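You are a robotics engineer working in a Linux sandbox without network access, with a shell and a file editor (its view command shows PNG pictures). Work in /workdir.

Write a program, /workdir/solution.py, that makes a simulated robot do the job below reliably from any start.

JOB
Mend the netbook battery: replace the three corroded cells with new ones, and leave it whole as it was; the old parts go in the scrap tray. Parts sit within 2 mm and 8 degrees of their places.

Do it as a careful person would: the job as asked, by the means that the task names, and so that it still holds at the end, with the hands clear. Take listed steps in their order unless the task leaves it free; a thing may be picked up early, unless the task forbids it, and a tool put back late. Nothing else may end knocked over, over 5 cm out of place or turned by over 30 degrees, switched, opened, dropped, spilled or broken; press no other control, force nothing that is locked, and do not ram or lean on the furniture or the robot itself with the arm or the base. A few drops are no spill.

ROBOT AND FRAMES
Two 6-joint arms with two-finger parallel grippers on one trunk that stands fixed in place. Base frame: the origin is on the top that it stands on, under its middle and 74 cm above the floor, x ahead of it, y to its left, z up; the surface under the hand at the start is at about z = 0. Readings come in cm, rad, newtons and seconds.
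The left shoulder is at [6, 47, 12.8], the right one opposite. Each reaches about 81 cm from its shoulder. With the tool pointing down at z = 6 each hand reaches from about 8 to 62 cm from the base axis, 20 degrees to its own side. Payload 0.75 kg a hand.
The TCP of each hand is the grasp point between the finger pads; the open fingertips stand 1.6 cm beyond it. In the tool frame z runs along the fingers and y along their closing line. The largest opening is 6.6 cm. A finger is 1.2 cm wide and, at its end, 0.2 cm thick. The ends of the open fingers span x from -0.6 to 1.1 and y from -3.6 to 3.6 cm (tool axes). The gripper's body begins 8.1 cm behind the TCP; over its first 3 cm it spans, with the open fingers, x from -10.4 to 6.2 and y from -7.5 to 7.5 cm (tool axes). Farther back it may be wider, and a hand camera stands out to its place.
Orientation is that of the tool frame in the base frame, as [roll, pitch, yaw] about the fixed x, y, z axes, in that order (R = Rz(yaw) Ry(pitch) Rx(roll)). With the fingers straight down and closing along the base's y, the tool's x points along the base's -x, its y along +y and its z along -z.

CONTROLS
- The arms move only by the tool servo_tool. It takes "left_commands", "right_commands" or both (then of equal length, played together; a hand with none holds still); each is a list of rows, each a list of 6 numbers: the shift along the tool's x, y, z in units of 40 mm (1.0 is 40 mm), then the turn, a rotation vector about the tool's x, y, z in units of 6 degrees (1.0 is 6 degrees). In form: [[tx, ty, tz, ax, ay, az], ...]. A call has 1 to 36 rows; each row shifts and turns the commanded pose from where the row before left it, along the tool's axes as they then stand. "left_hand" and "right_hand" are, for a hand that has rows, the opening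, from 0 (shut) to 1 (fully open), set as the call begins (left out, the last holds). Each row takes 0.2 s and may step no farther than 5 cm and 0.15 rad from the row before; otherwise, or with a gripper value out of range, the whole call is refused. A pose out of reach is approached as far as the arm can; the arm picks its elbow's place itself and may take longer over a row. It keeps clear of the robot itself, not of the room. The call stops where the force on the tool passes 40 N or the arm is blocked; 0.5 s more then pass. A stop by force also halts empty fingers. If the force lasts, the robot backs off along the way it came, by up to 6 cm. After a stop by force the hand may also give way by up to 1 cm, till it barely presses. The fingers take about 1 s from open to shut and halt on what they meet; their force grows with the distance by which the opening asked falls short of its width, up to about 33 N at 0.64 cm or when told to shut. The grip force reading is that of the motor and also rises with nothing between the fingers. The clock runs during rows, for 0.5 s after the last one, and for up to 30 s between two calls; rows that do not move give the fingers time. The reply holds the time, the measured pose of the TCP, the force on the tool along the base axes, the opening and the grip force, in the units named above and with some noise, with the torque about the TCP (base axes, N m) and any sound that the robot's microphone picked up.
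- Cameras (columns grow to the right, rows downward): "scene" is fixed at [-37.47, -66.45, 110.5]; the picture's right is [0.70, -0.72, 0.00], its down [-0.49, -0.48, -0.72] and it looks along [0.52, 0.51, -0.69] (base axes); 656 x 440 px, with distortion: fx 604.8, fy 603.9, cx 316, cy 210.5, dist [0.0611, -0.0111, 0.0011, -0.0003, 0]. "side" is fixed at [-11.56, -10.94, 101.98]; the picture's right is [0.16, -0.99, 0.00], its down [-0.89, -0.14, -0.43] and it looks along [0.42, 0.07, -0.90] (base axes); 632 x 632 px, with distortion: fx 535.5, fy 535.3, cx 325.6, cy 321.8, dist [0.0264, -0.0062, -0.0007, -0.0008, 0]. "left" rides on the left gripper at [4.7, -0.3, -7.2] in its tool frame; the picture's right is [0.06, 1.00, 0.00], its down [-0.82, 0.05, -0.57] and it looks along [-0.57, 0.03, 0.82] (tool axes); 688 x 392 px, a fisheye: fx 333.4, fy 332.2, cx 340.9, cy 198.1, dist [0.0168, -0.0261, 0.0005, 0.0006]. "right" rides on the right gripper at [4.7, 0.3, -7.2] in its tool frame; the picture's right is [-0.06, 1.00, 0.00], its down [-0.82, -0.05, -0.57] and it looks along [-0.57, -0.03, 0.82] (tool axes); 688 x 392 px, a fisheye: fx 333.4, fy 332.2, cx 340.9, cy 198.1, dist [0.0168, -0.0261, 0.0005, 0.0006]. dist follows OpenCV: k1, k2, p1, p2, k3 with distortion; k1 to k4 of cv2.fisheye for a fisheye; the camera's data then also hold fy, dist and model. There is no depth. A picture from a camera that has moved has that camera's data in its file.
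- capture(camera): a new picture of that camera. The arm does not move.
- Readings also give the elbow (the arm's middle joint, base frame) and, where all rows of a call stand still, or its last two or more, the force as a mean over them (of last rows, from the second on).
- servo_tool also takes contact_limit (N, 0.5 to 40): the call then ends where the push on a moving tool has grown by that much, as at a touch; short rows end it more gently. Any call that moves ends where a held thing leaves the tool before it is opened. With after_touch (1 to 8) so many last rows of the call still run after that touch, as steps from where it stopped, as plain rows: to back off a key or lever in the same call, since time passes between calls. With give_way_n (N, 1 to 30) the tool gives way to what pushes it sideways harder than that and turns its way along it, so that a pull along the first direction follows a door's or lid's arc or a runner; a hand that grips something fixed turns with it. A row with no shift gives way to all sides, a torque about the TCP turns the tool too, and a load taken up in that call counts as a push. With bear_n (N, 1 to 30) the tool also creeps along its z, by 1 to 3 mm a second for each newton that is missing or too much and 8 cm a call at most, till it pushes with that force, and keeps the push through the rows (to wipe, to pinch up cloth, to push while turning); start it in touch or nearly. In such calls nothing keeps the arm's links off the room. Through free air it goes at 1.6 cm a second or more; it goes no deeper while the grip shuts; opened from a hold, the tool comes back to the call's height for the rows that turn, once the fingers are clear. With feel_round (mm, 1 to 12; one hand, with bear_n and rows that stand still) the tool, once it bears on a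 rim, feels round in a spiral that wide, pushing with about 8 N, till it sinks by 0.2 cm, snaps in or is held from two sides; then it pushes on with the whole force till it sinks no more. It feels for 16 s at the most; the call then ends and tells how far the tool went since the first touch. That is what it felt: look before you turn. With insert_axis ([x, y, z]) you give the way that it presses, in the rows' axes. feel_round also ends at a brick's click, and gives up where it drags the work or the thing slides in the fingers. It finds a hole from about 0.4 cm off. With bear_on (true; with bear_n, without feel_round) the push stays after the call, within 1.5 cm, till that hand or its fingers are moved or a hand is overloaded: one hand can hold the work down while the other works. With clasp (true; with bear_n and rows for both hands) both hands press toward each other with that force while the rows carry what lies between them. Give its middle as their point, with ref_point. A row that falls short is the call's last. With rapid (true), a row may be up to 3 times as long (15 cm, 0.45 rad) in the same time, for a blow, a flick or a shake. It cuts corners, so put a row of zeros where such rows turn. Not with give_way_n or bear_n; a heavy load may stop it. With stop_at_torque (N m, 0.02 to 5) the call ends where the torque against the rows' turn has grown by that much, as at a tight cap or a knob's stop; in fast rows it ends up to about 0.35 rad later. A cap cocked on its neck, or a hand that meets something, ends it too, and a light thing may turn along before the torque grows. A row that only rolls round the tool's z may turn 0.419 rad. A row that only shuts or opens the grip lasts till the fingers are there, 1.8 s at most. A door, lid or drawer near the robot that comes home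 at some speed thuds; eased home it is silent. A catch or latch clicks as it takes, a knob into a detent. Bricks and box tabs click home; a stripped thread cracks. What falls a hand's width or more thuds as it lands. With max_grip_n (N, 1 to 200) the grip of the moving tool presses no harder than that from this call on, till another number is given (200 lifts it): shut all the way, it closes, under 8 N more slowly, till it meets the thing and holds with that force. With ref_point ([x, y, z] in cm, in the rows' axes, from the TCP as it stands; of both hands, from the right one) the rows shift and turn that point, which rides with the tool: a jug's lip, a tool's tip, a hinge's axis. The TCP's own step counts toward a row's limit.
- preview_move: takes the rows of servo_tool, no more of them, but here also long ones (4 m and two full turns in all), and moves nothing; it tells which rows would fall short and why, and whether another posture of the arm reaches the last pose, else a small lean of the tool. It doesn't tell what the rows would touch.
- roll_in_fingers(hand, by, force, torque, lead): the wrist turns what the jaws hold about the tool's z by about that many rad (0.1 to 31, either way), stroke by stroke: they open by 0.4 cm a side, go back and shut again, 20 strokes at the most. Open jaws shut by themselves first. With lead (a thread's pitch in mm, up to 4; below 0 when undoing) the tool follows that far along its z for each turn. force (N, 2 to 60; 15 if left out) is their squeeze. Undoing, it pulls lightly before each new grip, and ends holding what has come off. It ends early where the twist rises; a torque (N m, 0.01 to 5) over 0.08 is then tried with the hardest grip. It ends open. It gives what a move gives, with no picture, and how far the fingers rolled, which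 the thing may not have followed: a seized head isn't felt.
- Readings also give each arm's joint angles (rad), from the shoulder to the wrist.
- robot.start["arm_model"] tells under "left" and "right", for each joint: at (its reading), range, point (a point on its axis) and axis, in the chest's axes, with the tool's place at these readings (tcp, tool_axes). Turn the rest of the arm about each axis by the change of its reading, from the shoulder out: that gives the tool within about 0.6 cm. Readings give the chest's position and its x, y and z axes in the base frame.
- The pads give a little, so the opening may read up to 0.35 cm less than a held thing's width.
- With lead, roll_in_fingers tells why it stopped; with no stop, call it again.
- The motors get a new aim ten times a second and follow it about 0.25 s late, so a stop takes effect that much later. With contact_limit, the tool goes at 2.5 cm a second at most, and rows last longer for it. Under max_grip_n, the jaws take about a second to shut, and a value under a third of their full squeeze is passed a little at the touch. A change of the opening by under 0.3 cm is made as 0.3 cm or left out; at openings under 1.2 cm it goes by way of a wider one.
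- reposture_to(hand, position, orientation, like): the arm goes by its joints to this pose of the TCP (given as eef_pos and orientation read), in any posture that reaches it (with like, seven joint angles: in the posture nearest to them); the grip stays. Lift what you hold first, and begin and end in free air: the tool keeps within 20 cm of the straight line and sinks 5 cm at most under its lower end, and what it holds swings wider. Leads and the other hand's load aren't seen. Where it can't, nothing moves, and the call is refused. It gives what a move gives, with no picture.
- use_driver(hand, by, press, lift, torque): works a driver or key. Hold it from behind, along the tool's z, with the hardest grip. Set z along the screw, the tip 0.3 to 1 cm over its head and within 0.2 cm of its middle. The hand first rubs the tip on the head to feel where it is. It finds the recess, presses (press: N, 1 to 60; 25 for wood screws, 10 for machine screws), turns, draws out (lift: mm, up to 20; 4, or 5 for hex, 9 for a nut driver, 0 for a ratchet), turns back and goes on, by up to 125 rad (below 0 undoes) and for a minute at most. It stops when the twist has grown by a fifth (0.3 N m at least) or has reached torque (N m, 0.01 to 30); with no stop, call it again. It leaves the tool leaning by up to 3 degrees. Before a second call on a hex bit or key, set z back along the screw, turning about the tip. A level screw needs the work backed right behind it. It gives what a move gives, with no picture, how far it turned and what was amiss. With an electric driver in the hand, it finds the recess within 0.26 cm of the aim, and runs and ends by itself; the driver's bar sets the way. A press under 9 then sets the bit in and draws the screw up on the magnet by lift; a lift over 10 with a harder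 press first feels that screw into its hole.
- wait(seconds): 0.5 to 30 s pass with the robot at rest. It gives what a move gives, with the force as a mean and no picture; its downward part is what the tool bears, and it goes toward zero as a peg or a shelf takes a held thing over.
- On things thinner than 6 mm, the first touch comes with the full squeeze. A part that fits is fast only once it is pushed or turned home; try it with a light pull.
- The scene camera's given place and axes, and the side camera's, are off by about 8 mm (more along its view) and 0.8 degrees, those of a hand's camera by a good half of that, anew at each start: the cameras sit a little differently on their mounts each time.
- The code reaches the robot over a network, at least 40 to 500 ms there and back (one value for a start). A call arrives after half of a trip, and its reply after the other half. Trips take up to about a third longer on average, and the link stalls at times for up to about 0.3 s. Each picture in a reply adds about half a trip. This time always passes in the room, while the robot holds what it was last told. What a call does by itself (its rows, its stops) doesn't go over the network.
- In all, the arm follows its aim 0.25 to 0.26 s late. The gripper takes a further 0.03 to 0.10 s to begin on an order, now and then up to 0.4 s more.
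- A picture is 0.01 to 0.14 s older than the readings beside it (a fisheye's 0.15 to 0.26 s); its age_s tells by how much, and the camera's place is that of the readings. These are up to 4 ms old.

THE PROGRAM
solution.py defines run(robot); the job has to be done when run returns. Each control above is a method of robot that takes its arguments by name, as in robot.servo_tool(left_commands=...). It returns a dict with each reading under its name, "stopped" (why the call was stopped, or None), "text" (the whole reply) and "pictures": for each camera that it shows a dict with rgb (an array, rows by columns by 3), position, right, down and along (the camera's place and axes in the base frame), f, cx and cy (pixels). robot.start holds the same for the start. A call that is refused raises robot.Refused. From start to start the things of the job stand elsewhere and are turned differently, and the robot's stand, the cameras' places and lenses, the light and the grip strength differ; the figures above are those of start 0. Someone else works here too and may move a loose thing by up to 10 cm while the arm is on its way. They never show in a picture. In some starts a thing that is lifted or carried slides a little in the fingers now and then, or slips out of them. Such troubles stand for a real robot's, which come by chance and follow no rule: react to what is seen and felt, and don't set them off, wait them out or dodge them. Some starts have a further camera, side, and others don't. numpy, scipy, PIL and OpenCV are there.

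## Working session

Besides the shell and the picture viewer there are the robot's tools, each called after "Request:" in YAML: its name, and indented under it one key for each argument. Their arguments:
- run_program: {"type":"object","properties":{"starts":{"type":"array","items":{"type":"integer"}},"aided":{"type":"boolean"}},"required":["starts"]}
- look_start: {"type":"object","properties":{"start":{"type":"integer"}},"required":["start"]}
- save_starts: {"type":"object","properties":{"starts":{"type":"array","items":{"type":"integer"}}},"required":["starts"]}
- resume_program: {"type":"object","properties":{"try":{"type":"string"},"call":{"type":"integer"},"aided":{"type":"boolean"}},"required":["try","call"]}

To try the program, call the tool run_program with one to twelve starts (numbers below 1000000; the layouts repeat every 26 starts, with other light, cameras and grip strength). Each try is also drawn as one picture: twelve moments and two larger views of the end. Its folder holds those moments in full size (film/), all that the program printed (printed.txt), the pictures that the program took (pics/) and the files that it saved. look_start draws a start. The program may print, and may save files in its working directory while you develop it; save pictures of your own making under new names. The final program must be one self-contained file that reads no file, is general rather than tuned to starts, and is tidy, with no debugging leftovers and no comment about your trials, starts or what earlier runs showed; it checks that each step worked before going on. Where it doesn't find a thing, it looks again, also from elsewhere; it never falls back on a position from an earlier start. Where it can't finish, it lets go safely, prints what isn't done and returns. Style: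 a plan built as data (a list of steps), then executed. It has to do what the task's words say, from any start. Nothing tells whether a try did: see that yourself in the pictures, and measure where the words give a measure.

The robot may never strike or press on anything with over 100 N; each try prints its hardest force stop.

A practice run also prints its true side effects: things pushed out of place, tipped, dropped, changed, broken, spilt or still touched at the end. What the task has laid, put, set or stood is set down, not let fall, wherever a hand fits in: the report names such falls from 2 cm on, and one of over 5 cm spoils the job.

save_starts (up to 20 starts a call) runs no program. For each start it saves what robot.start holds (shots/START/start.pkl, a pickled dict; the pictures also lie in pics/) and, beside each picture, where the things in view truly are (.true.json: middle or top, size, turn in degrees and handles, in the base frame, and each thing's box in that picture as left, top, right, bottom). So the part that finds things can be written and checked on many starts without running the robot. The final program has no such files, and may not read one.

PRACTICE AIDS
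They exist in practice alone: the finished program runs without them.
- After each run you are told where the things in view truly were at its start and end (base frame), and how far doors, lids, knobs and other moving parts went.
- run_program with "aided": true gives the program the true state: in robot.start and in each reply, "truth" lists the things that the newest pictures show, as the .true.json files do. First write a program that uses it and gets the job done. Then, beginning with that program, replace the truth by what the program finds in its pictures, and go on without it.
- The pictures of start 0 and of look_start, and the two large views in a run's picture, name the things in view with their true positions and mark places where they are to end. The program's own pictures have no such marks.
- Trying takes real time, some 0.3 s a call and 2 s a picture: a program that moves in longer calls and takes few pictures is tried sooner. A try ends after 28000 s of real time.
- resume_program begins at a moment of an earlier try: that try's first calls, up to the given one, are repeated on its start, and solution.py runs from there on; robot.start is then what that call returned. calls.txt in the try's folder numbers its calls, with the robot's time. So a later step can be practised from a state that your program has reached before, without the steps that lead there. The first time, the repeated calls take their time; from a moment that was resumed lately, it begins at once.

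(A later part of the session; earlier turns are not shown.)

```bash
cd /workdir; cat src/60_worker.py
```

```text
# ---------------------------------------------------------------- handling things

CARRY_Z, HOVER_Z = 4.0, 6.0  # heights of a carried thing's underside and of empty fingertips on the way
HAND = np.array([(x, side * y, z) for x, y, z in ((-10.4, 2.5, -8), (-10.4, 2.5, -12), (6.2, 2.5, -7), (3, 7, -8),
                                                  (-3, 7, -8), (0, 4, -22), (-4, 0, -22), (4, 0, -22))
                 for side in (-1, 1)])
HUBS = [(22, 22), (26, 32), (18, 14), (32, 14), (32, 26), (28, 42), (22, 6)]
SWEEP = [grasp((26, y, 23), 90, lean) for y, lean in ((30, 0), (40, 0), (20, 0), (14, 10), (9, 22), (4, 35), (2, 45))]
NEAR = spread((0.5, 0.5, 0.12), (0.4, 0.3, 4))  # how well a thing's pose is known once it has been found
ASKEW = spread((0.5, 0.5, 0.4), (4, 6, 4))  # the same for a thing that lies on another
JUST_SEEN = spread((0.04, 0.2, 0.08), (0.3, 0.3, 1.5))
HELD = spread((0.6, 0.08, 0.4), (0.7, 8, 1.5))  # how far a thing may sit from where the fingers took it
GRIP_FORCE, MOST_LEAN = 30, 33
CLICKS = ("click", "snap")
CELL_OPENING = 2.05  # fingers that open wider beside a cell wedge between the case's walls


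def at_height(T, z):
    """The tool pose with its fingertips at this height."""
    return raised(T, z - apply(T, TIP)[2])


def tilted(T, axis, degrees):
    """The tool pose turned about its fingertips."""
    return T @ shift(*TIP) @ pose(turn(axis, degrees)) @ shift(*-TIP)


def corners(boxes):
    return np.array([(x, y, z) for b in boxes for x in b[:, 0] for y in b[:, 1] for z in b[:, 2]])


def misplacement(place, goal):
    """How far a thing is from its goal: in cm along it, across it and above it, and its slope in degrees."""
    T = inv(goal) @ place
    return np.r_[np.abs(T[:2, 3]), T[2, 3], abs(slope_of(T))]


class Thing:
    """A part and where it is; it goes along with the case or the tray while it lies in one."""

    def __init__(self, kind, place, inside=None):
        self.kind = kind
        self.put(place, inside)

    def put(self, place, inside):
        self.inside, self.offset = inside, inv(inside.place) @ place if inside else place

    def seen_at(self, place, askew, inside):
        """Notes a measured pose: it is level unless the thing lies askew, and a cell's roll does not count."""
        if not askew:
            place = levelled(place)
        self.put(unrolled(place) if self.kind.boxes is CELL_BOXES else place, inside)

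    @property
    def place(self):
        return self.inside.place @ self.offset if self.inside else self.offset

    @property
    def height(self):
        return self.place[2, 3] - self.kind.rest_z

    @property
    def spine(self):
        return apply(self.place, self.kind.spine)

    def touches(self, other):
        """Whether this thing lies in, on or close beside the other."""
        return box_gap(other.place, other.kind.half, self.spine).min() < 1.55 * self.kind.half[1]


class Worker:
    """Finds, takes, carries and sets down things with the left hand."""

    def __init__(self, robot):
        readings, self.sounds = dict(robot.start), []
        self.arm, self.helper = (Arm(robot, readings, self.sounds, side) for side in ("left", "right"))
        self.arm.other, self.helper.other = self.helper, self.arm
        self.table = Table()
        self.things, self.case, self.poles = [], None, ()
        self.held, self.hold = None, None  # the thing in the fingers and its pose in the tool frame
        self.hold_seen, self.lost = False, None

    def has_heard(self, *words):
        """Whether one of these sounds has come since a thing was last gripped."""
        return any(word in sound for word in words for sound in self.sounds)

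    def lose(self, thing):
        """Notes that a thing is not where it should be and has to be looked for."""
        thing.put(levelled(raised(thing.place, -thing.height)), None)
        self.lost = thing

    def check_hold(self):
        thing = self.held
        if thing and self.arm.opening < thing.kind.width - 0.5:
            thing.put(self.arm.pose @ self.hold, None)
            self.lose(thing)
            self.held = None
            raise Trouble(f"the {thing.kind.name} slipped out of the fingers")

    # ------------------------------------------------------------ moving

    def clearance(self, *poses):
        """How far the hand stays from tall things at these poses."""
        points = HAND if self.held is None else np.r_[HAND, apply(self.hold, corners(self.held.kind.boxes))]
        return min(map_values(self.table.from_tall, apply(T, points)).min() for T in poses)

    def roominess(self, *poses):
        """The clearance at these poses as far as it matters; none where they are out of reach."""
        return min(self.clearance(*poses), 2.5) if self.arm.reaches(*poses, margin=0.15) else -np.inf

    def stops_near(self, T):
        """How often the arm has been stopped at about this pose."""
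        return sum(apart(stop, T) < 7 and norm(to_twist(inv(stop) @ T)[3:]) < 0.2 for stop in self.arm.stops)

    def awkwardness(self, *poses):
        """A cost for too little room at these poses, and for stops near the first."""
        return 3 * self.stops_near(poses[0]) - 2 * min(self.clearance(*poses), 2.5)

    def go(self, *targets, **options):
        """Moves through the targets; where the arm is stopped, it backs off."""
        start = self.arm.pose
        if not self.arm.move(*targets, **options):
            self.check_hold()
            here = self.arm.pose
            back = to_twist(inv(here) @ start)
            self.arm.play([here @ from_twist(back * min(1.0, 4 / norm(back[:3])))])
            raise Trouble("the arm was stopped on its way")

    def settle(self, target, **options):
        if not self.arm.settle(target, **options):
            self.check_hold()
            raise Trouble("the arm was stopped")

    def route_room(self, route):
        path = [self.arm.q]
        try:
            for target in route:
                path += self.arm.body.path(path[-1], target, 3.0, 12.0)
        except Trouble:
            return -np.inf
        if min(map(self.arm.body.room, path[1:])) < 0:
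            return -np.inf
        return self.clearance(*(self.arm.body.forward(q)[0] for q in path))

    def travel(self, target, **options):
        """Goes to a pose above the parts, by a detour where the straight way passes something tall."""
        self.rise(slack=0.8)
        start = self.arm.pose
        needed = min(2.0, self.clearance(start, target)) - 0.5
        z = max(apply(T, TIP)[2] for T in (start, target))
        best = [target]
        room = self.route_room(best)
        for hub in sorted(HUBS, key=lambda hub: norm(hub - start[:2, 3]) + norm(hub - target[:2, 3])):
            if room >= needed:
                break
            route = [pose(T[:3, :3], np.r_[hub, z] - T[:3, :3] @ TIP) for T in (start, target)] + [target]
            room, best = max((room, best), (self.route_room(route), route), key=lambda option: option[0])
        self.go(*best, cm=2.2 if self.held else 3.0, **options)

    def over(self, target):
        """The pose above this one at which the hand, with what it holds, clears all the parts."""
        if self.held is None:
            return at_height(target, HOVER_Z)
        return raised(target, CARRY_Z - apply(target @ self.hold, corners(self.held.kind.boxes))[:, 2].min())

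    def rise(self, extra=0.0, slack=0.0):
        """Takes the fingertips straight up; at the end of the arm's reach the hand tilts a little on the way."""
        target = raised(self.over(self.arm.pose), extra)
        if target[2, 3] > self.arm.pose[2, 3] + slack:
            options = (tilted(target, axis, angle) for angle in (0, 4, 8, 16) for axis in (X, -X, Y, -Y, Z, -Z))
            self.go(next((T for T in options if self.arm.reaches(T, margin=0.02)), target), cm=0.8)

    # ------------------------------------------------------------ looking

    def model(self, thing):
        if thing.kind is LID and thing.touches(self.case):
            return lid_label  # the lid's dark outline would merge with the case's
        if thing.kind is not CASE:
            return thing.kind.model
        contents = [b + part.offset[:3, 3] for part in self.things if part.inside is thing for b in part.kind.boxes]
        return case_model(contents, self.poles)

    def look(self):
        """A new picture; a held thing is measured in it and then blanked out."""
        view = self.arm.look()
        if apart(self.helper.pose, view.tool) < 12:
            view = view.without(inv(view.T) @ self.helper.pose, SHUT_FINGERS)
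        if self.held is None:
            return view
        kind = self.held.kind
        self.check_hold()
        prior = inv(self.arm.mount) @ self.hold
        start = search_pose(view, prior, kind.model, {0: (1.2, 0.1), 2: (0.7, 0.1), 4: (0.25, 0.025)})
        fit = fit_pose(view, prior, kind.model, HELD, start)
        self.hold_seen = sound(fit, 0.3)
        if self.hold_seen:
            self.hold = self.arm.mount @ fit.T
        self.held.put(view.tool @ self.hold, None)
        return view.without(inv(self.arm.mount) @ self.hold, kind.boxes)

    def refit(self, thing, view, just_seen=False):
        """Measures a thing anew; tells whether the picture shows it about where it was.

        Of a thing just seen, the sides will do."""
        askew = thing.kind.width and thing.height > 0.25
        if just_seen:
            fit = fit_near(view, self.model(thing), thing.place, JUST_SEEN, (0, 0.4, 0, 2))
        elif askew:
            fit = fit_near(view, self.model(thing), thing.place, ASKEW)
        else:
            fit = fit_near(view, self.model(thing), levelled(raised(thing.place, -thing.height)), NEAR)
        found = sound(fit, 0.3, 10) if just_seen else sound(fit)
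        if found:
            thing.seen_at(fit.place, askew, thing.inside)
        return found

    def unclaimed(self, fit, thing, view):
        """Whether most of a fit keeps clear, in this picture, of the other things that have the same shape."""
        eye = view.T[:3, 3]
        others = [other.spine for other in self.things if other is not thing and other.kind.boxes is thing.kind.boxes]
        rays, spine = unit(np.reshape(others, (-1, 3)) - eye), apply(fit.place, thing.kind.spine) - eye
        return np.median(norm(np.cross(spine[:, None], rays), axis=-1).min(1, initial=np.inf)) > 0.8

    def recognise(self, thing, view):
        """Looks for a thing all over this picture; tells whether it is there."""
        for rough in (False, True) if thing.kind.width else (False,):
            fits = sightings(view, thing.kind, yaw_of(thing.place), self.model(thing), rough)
            fits = [fit for fit in fits if self.unclaimed(fit, thing, view)]
            if fits:
                thing.seen_at(min(fits, key=lambda fit: apart(fit.place, thing.place)).place, rough, None)
                return True
        return False

    def vantage(self, target):
        """This pose, or where there is no room for it, one that looks at the same spot more from the side."""
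        tip = apply(target, TIP)
        spot = shift(*tip[:2])
        for angle in (0, 12, 24, 36):
            for axis in (X, -X, Y, -Y):
                T = at_height(spot @ pose(turn(axis, angle)) @ inv(spot) @ target, tip[2])
                if self.arm.reaches(T, margin=0.12) and self.clearance(T) > 1.0:
                    return T
        return target if self.arm.reaches(target, margin=0.02) else self.lookout(target)

    def lookout(self, place, back=6, z=18):
        """A pose from which the camera looks down on this place from well above."""
        for nearer in (0, 8, 16):
            for lean in (0, 15, -15, 30, 45):
                target = grasp((place[0, 3] - nearer, place[1, 3] + 0.42 * lean - back, z), 90, lean)
                if self.roominess(target) > 1.5:
                    return target
        return SWEEP[0]

    def find(self, thing):
        """Looks for a thing from above its last place, and then all over the table."""
        stations = [(2, 9)] * (thing is self.lost and thing.kind is not LID) + [(6, 18), (13, 18), (-1, 18)]
        asides = (-10, 10) if self.held else (0,)  # a held thing covers the middle of the picture
        for target in [self.lookout(shift(x) @ thing.place, *station) for station in stations for x in asides] + SWEEP:
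            if self.held is None or self.clearance(target) > 1.5:
                self.travel(target, opening=None if self.held else FULL_OPENING)
                if self.recognise(thing, self.look()):
                    return
        raise Trouble(f"the {thing.kind.name} is not to be found")

    def watch(self, thing, viewpoint, opening=FULL_OPENING):
        """Measures a thing from a viewpoint given in its own frame, following it if it has moved; returns the view."""
        for _ in range(5):
            before = thing.place
            if self.held:
                self.travel(before @ viewpoint)
            else:
                self.travel(self.vantage(before @ viewpoint), opening=opening)
            view = self.look()
            if not self.refit(thing, view):
                self.find(thing)
            elif apart(thing.place, before) < 0.6:
                return view
        raise Trouble(f"the {thing.kind.name} cannot be measured")

    def watch_from_above(self, thing):
        return self.watch(thing, inv(thing.place) @ self.lookout(thing.place))

    # ------------------------------------------------------------ taking

    def obstructions(self, thing, grip):
        """How many points of the open fingers would meet other things on their way down to this grip."""
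        wider = np.sign(FINGERS_OUTSIDE) * (0, thing.kind.width / 2 - 0.7, 0)
        points = np.r_[apply(raised(grip, 100), [TIP]), apply(grip, FINGERS_OUTSIDE + wider)]
        frames = [(apply(inv(other.place) @ thing.place, points), other) for other in self.things if other is not thing]
        return sum((box_entry(P[0], P[1:], other.kind.boxes) < 1).sum() for P, other in frames)

    def make_room(self, thing, grip):
        """Nudges aside a loose neighbour that leaves no room for a finger; tells whether there was one."""
        half, across = thing.kind.half[1], thing.place[:3, 1]
        loose = [other for other in self.things if not other.inside and other.kind in (LID, TRAY, NEW_CELL, OLD_CELL)]
        for along, other, side in product((0, -1.2, 1.2), loose, (across, -across)):
            top = at_height(thing.place @ shift(along) @ grip, thing.place[2, 3] + thing.kind.top)
            tip = apply(top, TIP)
            gap, nearer = box_gap(other.place, other.kind.half, [tip, tip + 0.5 * side])
            needed = half + 1.15 + 2.5 * max(-top[:3, 2] @ side, 0)
            if nearer + 0.3 < gap < needed - 0.3 * abs(along):
                start = shift(*min(gap - 0.45, half + 0.3) * side) @ top
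                low = at_height(top, min(tip[2], other.place[2, 3] + other.kind.top) - 0.35)
                self.settle(raised(start, 1.2), opening=0)
                self.go(raised(start, 0.35), shift(*(needed + 0.7) * side) @ low, cm=0.25, free=False)
                other.put(shift(*(needed + 0.7 - gap) * side) @ other.place, None)
                self.watch_from_above(other)
                return True
        return False

    def draw_aside(self, cell):
        """Draws a cell that lies between the open fingers to the side where the table has more room."""
        room, across = self.table.room_for(cell, self.things), cell.place[:3, 1]
        side = max((across, -across), key=lambda side: map_values(room, cell.place[:3, 3] + 2.2 * side))
        start = raised(self.arm.pose, 0.25)
        self.go(raised(start, 0.5), cm=0.25, free=False)
        self.settle(start)
        self.go(shift(*1.4 * side) @ start, cm=0.25, free=False)
        cell.put(shift(*side) @ cell.place, None)

    def close_on(self, thing, grip, measured):
        """Sinks from above to a grip given in the thing's frame; measured is the thing that the camera goes by."""
        kind = thing.kind
        above = kind.top - kind.pinch + 0.5
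        start = thing.place @ raised(grip, above)
        self.settle(start, opening=kind.width + (1.0 if kind is LID else 0.7))
        if self.arm.error(start)[2] < -0.5:
            self.arm.stops.append(start)
            raise Trouble(f"the hand does not get down to the {kind.name}")
        if not self.refit(measured, self.look(), just_seen=True):
            raise Trouble(f"the {measured.kind.name} is not where it was")
        target = thing.place @ grip
        self.settle(thing.place @ raised(grip, above - 0.2))
        if kind.boxes is CELL_BOXES and thing.touches(self.case):
            self.go(at_height(target, max(apply(target, TIP)[2] + 0.5, self.case.height + 1.22)), cm=0.6, free=False)
            self.arm.grip(CELL_OPENING)
        self.go(target, cm=0.6, free=False)
        if self.arm.error(target)[2] < -0.25:
            self.arm.push(-2.5 * Z, 3)
        if self.arm.error(target)[2] < (-0.75 if kind is LID and not thing.inside else -0.35):
            self.arm.stops.append(target)
            if kind.boxes is CELL_BOXES and not thing.inside and apply(self.arm.pose, TIP)[2] < 1.5:
                self.draw_aside(thing)
            raise Trouble(f"the fingers do not get down beside the {kind.name}")
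        self.sounds.clear()
        if abs(self.arm.grip(0, max_grip_n=GRIP_FORCE) - (kind.width - 0.12)) > 0.25:
            raise Trouble(f"the fingers missed the {kind.name}")

    def have(self, thing):
        """Notes that the fingers hold this thing, which they have squared and centred."""
        T = inv(self.arm.pose) @ thing.place
        x = unit(T[:3, 0] * (1, 0, 1))
        y = Y * np.sign(T[1, 1])
        self.held, self.hold = thing, pose(np.c_[x, y, np.cross(x, y)], T[:3, 3] * (1, 0, 1))
        thing.put(thing.place, None)
        if thing.kind is LID:
            self.case.kind = CASE

    def lift(self):
        """Lifts the held thing. A cell that is wedged in the case and brings it along is first pressed down flat."""
        thing, case, start = self.held, self.case, self.arm.pose
        case_on_thing = inv(thing.place) @ case.place
        may_stick = (thing.kind.boxes is CELL_BOXES and thing.height > 0.5
                     and box_gap(case.place, (8.0, 0.0), thing.place[:3, 3]) < 0.7)
        for force in (15, 25, 0):
            self.rise()
            view = self.look()
            fit = may_stick and fit_near(view, self.model(case), thing.place @ case_on_thing, ASKEW)
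            if not (fit and fit.share > 0.8 and fit.count > 20 and apply(fit.place, CASE.spine)[:, 2].min() > 0.8):
                return
            self.go(start, cm=0.4, free=False)
            self.arm.push(-force * Z, 6)
        self.lose(self.let_go(None))
        raise Trouble(f"the {thing.kind.name} sticks in the case")

    def take(self, thing, choose_grip):
        """Picks a thing up; choose_grip gives the tool's pose in its frame once it is known where it lies."""
        measured = self.case if thing.inside is self.case else thing
        for _ in range(4):
            before, grip = thing.place, choose_grip()
            viewpoint = inv(measured.place) @ self.over(before @ grip)
            self.watch(measured, viewpoint, thing.kind.width + 3)
            if apart(thing.place, before) < 1.0 and not self.make_room(thing, grip):
                break
        self.close_on(thing, grip, measured)
        self.have(thing)
        self.lift()

    # ------------------------------------------------------------ setting down

    def tool_for(self, goal):
        """The tool's pose that has the held thing at this goal, but leans no more than the hand has room for."""
        T = goal @ inv(self.hold)
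        lean = slope_of(T)
        return tilted(T, Y, np.clip(lean, -MOST_LEAN, MOST_LEAN) - lean)

    def lower(self, goal, tolerance, short=-0.1):
        """Lets the held thing down till it is that short of its goal; tells whether it got there, or else lifts it."""
        self.go(raised(self.tool_for(goal), short), cm=0.3, free=False)
        self.look()
        if self.has_heard(*CLICKS) or (misplacement(self.held.place, raised(goal, max(short, 0))) < tolerance).all():
            return True
        self.rise()
        return False

    def let_go(self, inside):
        """Opens the fingers a little and lifts them off."""
        thing, self.held = self.held, None
        thing.put(levelled(self.arm.pose @ self.hold), inside)
        if thing.kind is LID and inside:
            self.case.kind = PACK
        self.arm.grip(CELL_OPENING if thing.kind is NEW_CELL else thing.kind.width + 0.55, rows=3)
        self.rise()
        return thing

    def park(self):
        """Sets the held thing down on a bare part of the table."""
        thing, half = self.held, self.held.kind.half[0]
        for _ in range(4):
            for goal in self.table.free_places(thing, self.things):
                target = self.tool_for(goal)
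                if (self.arm.reaches(target, self.over(target), margin=0.25) and self.clearance(target) > 2.5
                        and not self.stops_near(target)):
                    break
            else:
                break
            self.travel(self.over(target))
            self.look()
            self.go(raised(self.tool_for(goal), 0.8), cm=1.0)
            slope = abs(slope_of(self.tool_for(goal) @ self.hold))  # of a thing that has swung too far to be held level
            if self.lower(goal, (1.0, 1.0, 0.3 + half * np.radians(slope), 1.0 + 15 / half + slope)):
                self.let_go(None)
                return self.refit(thing, self.look())
            self.table.bare &= box_gap(goal, thing.kind.half, self.table.points) > 0
        raise Trouble(f"there is no room for the {thing.kind.name}")

    def seat(self, seat, entry, tolerance):
        """Puts the held thing in its seat in the case, whose guides begin entry above the seat."""
        thing, case = self.held, self.case
        for _ in range(3):
            if not np.allclose(self.tool_for(seat), seat @ inv(self.hold)):
                raise Trouble(f"the {thing.kind.name} has swung round in the fingers")
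            # The held thing hides its seat, so the case is first measured from beside its end.
            hand = inv(case.place) @ self.over(case.place @ seat @ inv(self.hold))
            end = seat[0, 3] if thing.kind is NEW_CELL else 9.0 * np.sign(hand[0, 0])
            side = 4.2 if thing.kind is NEW_CELL else 3.9 + thing.kind.half[1]
            asides = [shift(end - apply(hand, TIP)[0], y, 1.0) @ hand for y in (-side, side)]
            self.watch(case, max(asides, key=lambda T: self.roominess(case.place @ T)))
            self.travel(case.place @ hand)
            above = max(entry + 0.6, thing.kind.rest_z + 3.0 - seat[2, 3] if thing.kind is LID else 0)
            self.settle(raised(case.place @ seat @ inv(self.hold), above))
            view = self.look()
            if not self.hold_seen:
                raise Trouble(f"the {thing.kind.name} cannot be measured in the fingers")
            if thing.kind is not LID and not self.refit(case, view, just_seen=True):
                raise Trouble("the case is not where it was")
            target = raised(case.place @ seat @ inv(self.hold), entry)
            self.settle(raised(target, 0.4))
            if not (self.arm.line_up(raised(target, -0.1), self.hold[:3, 3]) and self.arm.sink(target[2, 3] - 0.4)):
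                self.check_hold()
                raise Trouble("the arm was stopped")
            short = max(0.05, 0.8 - apply(seat @ inv(self.hold), TIP)[2])
            if self.lower(case.place @ seat, tolerance, short):
                return self.let_go(case)
            # An end that has stayed high was caught, so the next try aims a little away from it.
            seat = seat @ shift(-0.005 * slope_of(thing.place))
        raise Trouble(f"the {thing.kind.name} does not go into its seat")
```

```bash
cd /workdir; cat src/70_job.py
```

```text
# ---------------------------------------------------------------- the job

HELPER_REST = grasp((28, -34, 22))
TO_THE_RIGHT = -90.0
# Viewpoints in the battery's frame, whose x points towards the right arm.
CALIBRATION = [grasp((6, 0, 14), 180, 20), grasp((0, -4, 14), 90, 5), grasp((-8, 0, 7)), grasp((9, 0, 6), 180)]
END_VIEW = grasp((9.5, 0, 9), 180)
EAR = np.array([11.95, 0.0, 0.85])
EAR_PRESSES = [grasp(EAR, yaw, lean, spin)
               for lean in (44, 39) for yaw in (0, 8, -8, 16, -16, -24) for spin in (90, -90)]
HELPER_VIEWS = [grasp((12, 0, 14), -35, 45, -35), grasp((12, 0, 13), 8, 48, -45), grasp((13, 0, 12), 0, 50, 55)]
HANDS_APART = 64  # degrees between the two hands as the lid is pulled


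def seat_view(x):
    return grasp((x - 0.5, 0, 7), 180, 20)


def cell_seat(index, pole=1):
    return flat(SEAT_X[index], 0, 90 - 90 * pole, SEAT_Z)


class Job(Worker):
    """The steps of the repair. Each may be begun anew after trouble, and checks its result."""

    # ------------------------------------------------------------ getting ready

    def clear_helper(self):
        helper = self.helper
        if apply(helper.pose, TIP)[2] < 8:
            helper.move(raised(helper.pose, 1.5), cm=0.4, rest=0, free=False)
            helper.move(helper.pose @ shift(z=-8), rest=0)
        helper.unstretch()
        above = at_height(helper.pose, 18)
        route = [above, HELPER_REST] if helper.reaches(above) else [HELPER_REST]
        if apart(helper.pose, HELPER_REST) > 3 and not helper.move(*route):
            raise Trouble("the right hand does not get out of the way")

    def calibrate(self, arm, views, place, known):
        """Finds an arm's errors from its pictures of the battery; returns the battery's place."""
        pairs = [(view, fit) for view in views for fit in sightings(view, PACK, yaw_of(place), rough=True)[:1]]
        before = arm.body
        for first in range(len(pairs) - 2):
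            found, misfit = arm.calibrate(pairs[first:], place if known else flat(*pairs[-1][1].place[:2, 3],
                                          yaw_of(pairs[-1][1].place)), known)
            if misfit < 2.0:
                return found
        arm.body = before
        raise Trouble("the pictures of the battery do not agree")

    def survey(self):
        """Maps the table, calibrates the left arm on the battery, and finds the tray and the new cells."""
        arm = self.arm
        self.clear_helper()
        views = []
        for target in SWEEP:
            self.go(target, opening=FULL_OPENING)
            views.append(self.look())
        arm.fit_camera(views)
        self.table = Table(views)
        fits = [fit for view in views for fit in sightings(view, PACK, TO_THE_RIGHT, rough=True)]
        if not fits:
            raise Trouble("the battery is not to be found")
        best = max(fits, key=lambda fit: fit.count).place
        self.case = Thing(PACK, flat(*best[:2, 3], yaw_of(best)))
        close = []
        for viewpoint in CALIBRATION:
            self.travel(self.vantage(self.case.place @ viewpoint))
            close.append(self.look())
        self.case.put(self.calibrate(arm, views + close, self.case.place, False), None)
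        for view in views:
            arm.place(view)
        self.table = Table(views)
        self.lid, self.board = (Thing(kind, self.case.place @ seat, self.case)
                                for kind, seat in ((LID, LID_SEAT), (BOARD, BOARD_SEAT)))
        self.old = [Thing(OLD_CELL, self.case.place @ cell_seat(i), self.case) for i in range(3)]
        self.things = [self.case, self.lid, self.board] + self.old
        self.tray, = self.collect(TRAY, 1, views)
        self.new = self.collect(NEW_CELL, 3, views)

    def collect(self, kind, count, views):
        """So many things of a kind, from these pictures or else from new ones."""
        found = []
        for fit in sorted((fit for view in views for fit in sightings(view, kind)),
                          key=lambda fit: -fit.share * fit.in_view / (0.1 + fit.sd[:2].max())):
            if len(found) < count and all(apart(fit.place, thing.place) > 1.6 for thing in found):
                found.append(Thing(kind, levelled(fit.place)))
        self.things += found
        while len(found) < count:
            found.append(Thing(kind, raised(self.case.place, kind.rest_z)))
            self.find(found[-1])
            self.things.append(found[-1])
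        return found

    # ------------------------------------------------------------ opening

    def hold_case_down(self):
        """Calibrates the right arm on the battery, then presses its shut fingers on the case's ear."""
        helper, case = self.helper, self.case

        def merit(target):
            room = min(helper.body.room(helper.body.solve(raised(case.place @ target, z))) for z in (0, 6))
            return 12 * min(room, 0.25) + min(self.clearance(case.place @ target), 2.0)

        press = max(EAR_PRESSES, key=merit)
        views = []
        for viewpoint in HELPER_VIEWS + [raised(press, 6)]:
            if helper.reaches(case.place @ viewpoint):
                if not helper.move(case.place @ viewpoint, opening=FULL_OPENING):
                    raise Trouble("the right hand does not get to the battery")
                views.append(helper.look())
        if not views:
            raise Trouble("the battery is out of the right hand's reach")
        helper.fit_camera(views)
        press = self.calibrate(helper, views, case.place, True) @ press
        if not (helper.move(raised(press, 4), opening=0) and helper.settle(raised(press, 0.5))
                and helper.move(raised(press, 0.05), cm=0.2, free=False) and helper.push(-14 * Z, 4)):
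            raise Trouble("the right hand does not get to the case's ear")
        if not -0.8 < helper.error(press)[2] < 0.35:
            raise Trouble("the right fingers missed the case's ear")

    def pull_lid(self):
        """Pulls harder and harder till the lid pops or comes away, and holds the case down to match."""
        arm, helper = self.arm, self.helper
        start, ear_z = arm.pose, helper.pose[2, 3]
        for _ in range(12):
            pulling = arm.push(3.5 * Z)
            if pulling and not self.has_heard("pop") and helper.reading("contact_force")[2] < 24:
                pulling = helper.push(-3 * Z)
            came_away = arm.pose[2, 3] > start[2, 3] + 1.1 and abs(helper.pose[2, 3] - ear_z) < 0.3
            if self.has_heard("pop") or came_away:
                return
            if not pulling:
                break
        self.go(start, cm=0.3, free=False)
        raise Trouble("the lid does not come off")

    def take_lid_off(self):
        case, lid = self.case, self.lid
        if lid.inside is case:
            self.watch(case, END_VIEW)
            self.travel(self.vantage(case.place @ grasp((-10, 0, 8), 180, 10)))
            self.hold_case_down()
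            lean = max(20, HANDS_APART - np.degrees(np.arccos(-self.helper.pose[2, 2])))
            grip = grasp((10.0, 0, LID.pinch), 180, lean)
            self.watch(case, at_height(grip, 6.5))
            self.close_on(lid, grip, case)
            start = self.arm.pose
            self.pull_lid()
            lid.put(self.arm.pose @ inv(start) @ lid.place, None)
            self.have(lid)
            self.go(raised(start, 1.2), self.over(start), cm=0.4, free=False)
            self.clear_helper()
            self.look()
            self.park()
        elif lid.touches(case) or lid.height > 0.25:
            self.move_lid_aside()

    def move_lid_aside(self):
        """Takes a lid that has fallen on or beside something by its freest part, and lays it on the bare table."""
        self.take(self.lid, lambda: self.long_grip(self.lid, LID_SEAT, 3.0, 6.5, 9.8))
        self.park()

    def lift_board_out(self):
        if self.board.touches(self.case):
            self.watch(self.case, END_VIEW)
            self.take(self.board, lambda: grasp((0, 0, BOARD.pinch), 180))
            self.park()

    # ------------------------------------------------------------ the cells

    def tray_place(self):
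        """Where the held cell can be set down lowest in the tray, and with the most room left for the others."""
        others = [cell.offset for cell in self.old if cell.inside is self.tray]
        body = [(x, y, z) for x in np.linspace(-3.25, 3.25, 7) for y, z in ((-0.9, 0), (0, -0.9), (0.9, 0))]
        points = np.r_[apply(inv(self.hold), FINGERS_OUTSIDE), body]
        centres = np.array([(x, y, TRAY_FLOOR + CELL_RADIUS) for x in np.arange(-3, 3.1, 0.5)
                            for y in np.arange(-3.5, 3.6, 0.5)])
        options = []
        for yaw in range(0, 360, 10):
            for roll in (0, -15, 15, -30, 30, -45, 45):
                R = turn(Z, yaw) @ turn(X, roll)
                P = centres[:, None] + points @ R.T
                ground = np.where((np.abs(P[..., :2]) < (4.4, 5.4)).all(-1), TRAY_FLOOR, 2.6)
                for other in others:
                    ground = np.maximum(ground, 2.2 * (box_gap(other, OLD_CELL.half, P) < 0.35))
                lift = np.maximum((ground - P[..., 2]).max(1), 0)
                cost = 10 * lift + 0.02 * abs(roll) + 0.03 * abs(wrap(yaw, 90)) + 0.5 * abs(R[1, 0])
                cost += 0.2 * np.abs(centres @ R[:, 0]) - 0.2 * np.abs(centres @ turn(Z, yaw)[:, 1])
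                options += [(cost[i], R, centres[i] + lift[i] * Z) for i in np.argsort(cost)[:40]]
        for _, R, centre in sorted(options, key=lambda option: option[0]):
            goal = self.tray.place @ pose(R, centre)
            target = goal @ inv(self.hold)
            above = at_height(target, HOVER_Z)
            if (norm(apply(above, WRIST) - self.arm.body.shoulder) < WRIST_REACH and self.clearance(target) > 0.5
                    and self.arm.reaches(target, above, margin=0.05)):
                return goal
        raise Trouble("the scrap tray is out of reach")

    def unseen_in_tray(self):
        """Looks into the tray; tells how many more cells should lie in it than cover its red floor."""
        tray, view = self.tray, self.watch_from_above(self.tray)
        floor = grid_points(box(4.8, 5.8, 0)[:, :2], TRAY_FLOOR + CELL_RADIUS)
        uv = view.project(apply(inv(view.T) @ tray.place, floor))
        r, g, b = np.moveaxis(view.sample(uv), -1, 0)
        covered = broad(((g - b > 0.15 * r) | (g > 0.8 * r)) & view.sees(uv), 0.8).sum() * GRID ** 2
        return sum(cell.inside is tray for cell in self.old) - covered / CELL_AREA

    def scrap(self, index):
        cell, tray = self.old[index], self.tray
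        if cell.inside is tray:
            return
        if cell.inside is self.case:
            self.watch(self.case, END_VIEW)
        self.take(cell, lambda: self.cell_grip(cell, None, (20, 0) if cell.inside else (20, 0, 28, -28)))
        self.rise(extra=0.8)  # the way to the tray leads over the case's dividers
        for most_above in (0.6, 0.6, 1.9):
            self.travel(raised(self.over(self.tray_place() @ inv(self.hold)), 0.5))
            view = self.look()
            if not (self.refit(tray, view) or self.refit(tray, view, just_seen=True)):
                self.find(tray)
            goal = self.tray_place()
            self.travel(self.over(goal @ inv(self.hold)))
            self.settle(raised(goal @ inv(self.hold), 2.2), within=0.25)
            if self.lower(goal, (1.0, 1.0, most_above, 12)):
                break
        else:
            raise Trouble("the corroded cell does not get down into the tray")
        self.let_go(tray)
        if self.unseen_in_tray() > 0.75:
            self.lose(cell)
            raise Trouble("the corroded cell does not lie in the tray")

    def read_poles(self):
        """Reads from the marks on the case's floor which way round each cell belongs."""
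        poles = []
        for x in SEAT_X:
            view = self.watch(self.case, seat_view(x))
            marks = [apply(inv(view.T) @ self.case.place @ shift(x + side * MARK_X, 0, FLOOR_Z),
                           patch(0.2, 0.1) @ (X, Y)) for side in (1, -1)]
            red = [np.mean(view.sample(view.project(mark)) @ (1, -1, 0)) for mark in marks]
            if max(red) < 25 or min(red) > max(red) / 2:
                raise Trouble("the pole marks cannot be read")
            poles.append(1 if red[0] > red[1] else -1)
        self.poles = poles

    def cell_grip(self, cell, seat, leans):
        """The grip on a cell that leaves the hand the most room, there and at its seat."""
        options = []
        for yaw in (0, 180):
            for rank, lean in enumerate(leans):
                for side_lean in (0,) if cell.inside else (0, -15, 15):
                    grip = grasp((0, 0, cell.kind.pinch), yaw, lean)
                    targets = [cell.place @ pose(turn(X, side_lean)) @ grip]
                    targets += [] if seat is None else [self.case.place @ seat @ grip]
                    if self.arm.reaches(*targets, *map(self.over, targets), margin=0.15):
                        cost = 0.5 * rank + 0.06 * abs(side_lean) + self.awkwardness(*targets)
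                        options.append((cost + 0.3 * targets[-1][1, 0], inv(cell.place) @ targets[0]))
        if not options:
            raise Trouble(f"a {cell.kind.name} is out of reach")
        return min(options, key=lambda option: option[0])[1]

    def check_seated(self, thing, seat, tolerance):
        """Looks whether a thing that was let go lies in its seat."""
        thing.put(self.case.place @ seat, self.case)
        view = self.watch(self.case, seat_view(seat[0, 3]))
        fit = fit_near(view, thing.kind.model, thing.place, spread(0.5, (1, 6, 4)), (0.8, 0.5, 0.7, 4))
        if not (sound(fit) and (misplacement(fit.place, thing.place) < tolerance).all()):
            self.lose(thing)
            raise Trouble(f"the {thing.kind.name} does not lie in its seat")

    def fit_cell(self, index):
        seat, tolerance = cell_seat(index, self.poles[index]), (0.4, 0.3, 0.3, 6)
        goal = self.case.place @ seat
        spare = [cell for cell in self.new if cell.inside is None or apart(cell.place, goal) < 2]
        cell = min(spare, key=lambda cell: apart(cell.place, goal))
        self.watch(self.case, END_VIEW)
        self.take(cell, lambda: self.cell_grip(cell, seat, (0, 20, -15, 28, -28)))
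        self.seat(seat, 2.5, tolerance)
        self.check_seated(cell, seat, tolerance)

    # ------------------------------------------------------------ closing

    def long_grip(self, thing, seat, *distances):
        """A grip on the board or the lid, at one of these distances from its middle towards the camera."""
        options = []
        for x, end, lean in product(distances, (1, -1), (0, 20)):
            grip = grasp((end * x, 0, thing.kind.pinch), 90 + 90 * end, lean)
            targets = [thing.place @ grip, self.case.place @ seat @ grip]
            if self.arm.reaches(*targets, *map(self.over, targets), margin=0.15):
                cost = 0.02 * lean + 0.1 * x - end + 3 * self.obstructions(thing, grip)
                options.append((cost + self.awkwardness(*targets), grip))
        if not options:
            raise Trouble(f"the {thing.kind.name} is out of reach")
        return min(options, key=lambda option: option[0])[1]

    def put_board_back(self):
        tolerance = (0.3, 0.25, 0.25, 2)
        self.watch(self.case, END_VIEW)
        self.take(self.board, lambda: self.long_grip(self.board, BOARD_SEAT, 0.0))
        self.seat(BOARD_SEAT, 0.7, tolerance)
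        self.check_seated(self.board, BOARD_SEAT, tolerance)

    def put_lid_on(self):
        lid = self.lid
        if self.obstructions(lid, self.long_grip(lid, LID_SEAT, 3.0)):
            self.move_lid_aside()
        if not lid.touches(self.case):
            self.watch(self.case, END_VIEW)
        self.take(lid, lambda: self.long_grip(lid, LID_SEAT, 3.0))
        self.seat(LID_SEAT, 0.9, (0.3, 0.25, 0.5, 2))

    def press_lid(self):
        """Presses harder and harder till the lid clicks, which it may have done as it was put on."""
        arm, case = self.arm, self.case
        self.watch(case, END_VIEW)
        for x in (0.0, 7.0, -7.0):
            top = case.place @ grasp((x, 0, 3.45), 180)
            self.travel(raised(top, 1.5), opening=0)
            self.settle(raised(top, 0.6))
            self.go(top, cm=0.2, free=False)
            for _ in range(11):
                if not arm.push(-4 * Z) or self.has_heard(*CLICKS):
                    break
            self.go(raised(top, 1.0), cm=0.3, free=False)
            if self.has_heard(*CLICKS):
                return
        raise Trouble("the lid does not click")

    def inspect(self):
        """Looks whether the battery is whole and the corroded cells still lie in the tray."""
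        self.watch(self.case, END_VIEW)
        if self.unseen_in_tray() > 0.75:
            raise Trouble("the tray does not show three cells")

    def withdraw(self):
        self.rise()
        self.travel(SWEEP[0], opening=FULL_OPENING)

    # ------------------------------------------------------------ after trouble

    def free_hands(self):
        """Gets both hands empty and clear of the parts."""
        arm = self.arm
        self.check_hold()
        if self.held is None and arm.reading("grip_force") > 5:
            arm.grip(arm.opening + 0.37, rows=3)
        self.rise()
        self.clear_helper()
        if self.held:
            self.park()

    def recover(self):
        """Frees the hands and finds what has got lost."""
        self.free_hands()
        if self.lost:
            if self.lost.kind is OLD_CELL and self.unseen_in_tray() < -0.5:
                self.lost.put(self.lost.place, self.tray)
            else:
                self.find(self.lost)
            self.lost = None

    def give_up(self):
        self.free_hands()
        self.withdraw()


PLAN = [
    ("look over the table", Job.survey),
    ("take the lid off", Job.take_lid_off),
    ("lift the board out", Job.lift_board_out),
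    *[(f"put corroded cell {i + 1} in the scrap tray", Job.scrap, i) for i in range(3)],
    ("read the pole marks", Job.read_poles),
    *[(f"lay new cell {i + 1} in, red end to plus", Job.fit_cell, i) for i in range(3)],
    ("put the board back", Job.put_board_back),
    ("put the lid on", Job.put_lid_on),
    ("press the lid till it clicks", Job.press_lid),
    ("look the work over", Job.inspect),
    ("take the hands away", Job.withdraw),
]
ATTEMPTS = 6


def attempt(job, title, action, *arguments):
    """Does one step, anew after trouble; tells whether it worked."""
    for tried in range(ATTEMPTS):
        try:
            if tried:
                job.recover()
            action(job, *arguments)
            return True
        except (Trouble, ValueError) as trouble:
            print(f"{title}: {trouble}")
    return False


def run(robot):
    job = Job(robot)
    for done, step in enumerate(PLAN):
        if not attempt(job, *step):
            attempt(job, "let go", Job.give_up)
            print("Not done:", "; ".join(title for title, *_ in PLAN[done:]))
            return
    print("The battery is mended.")
```

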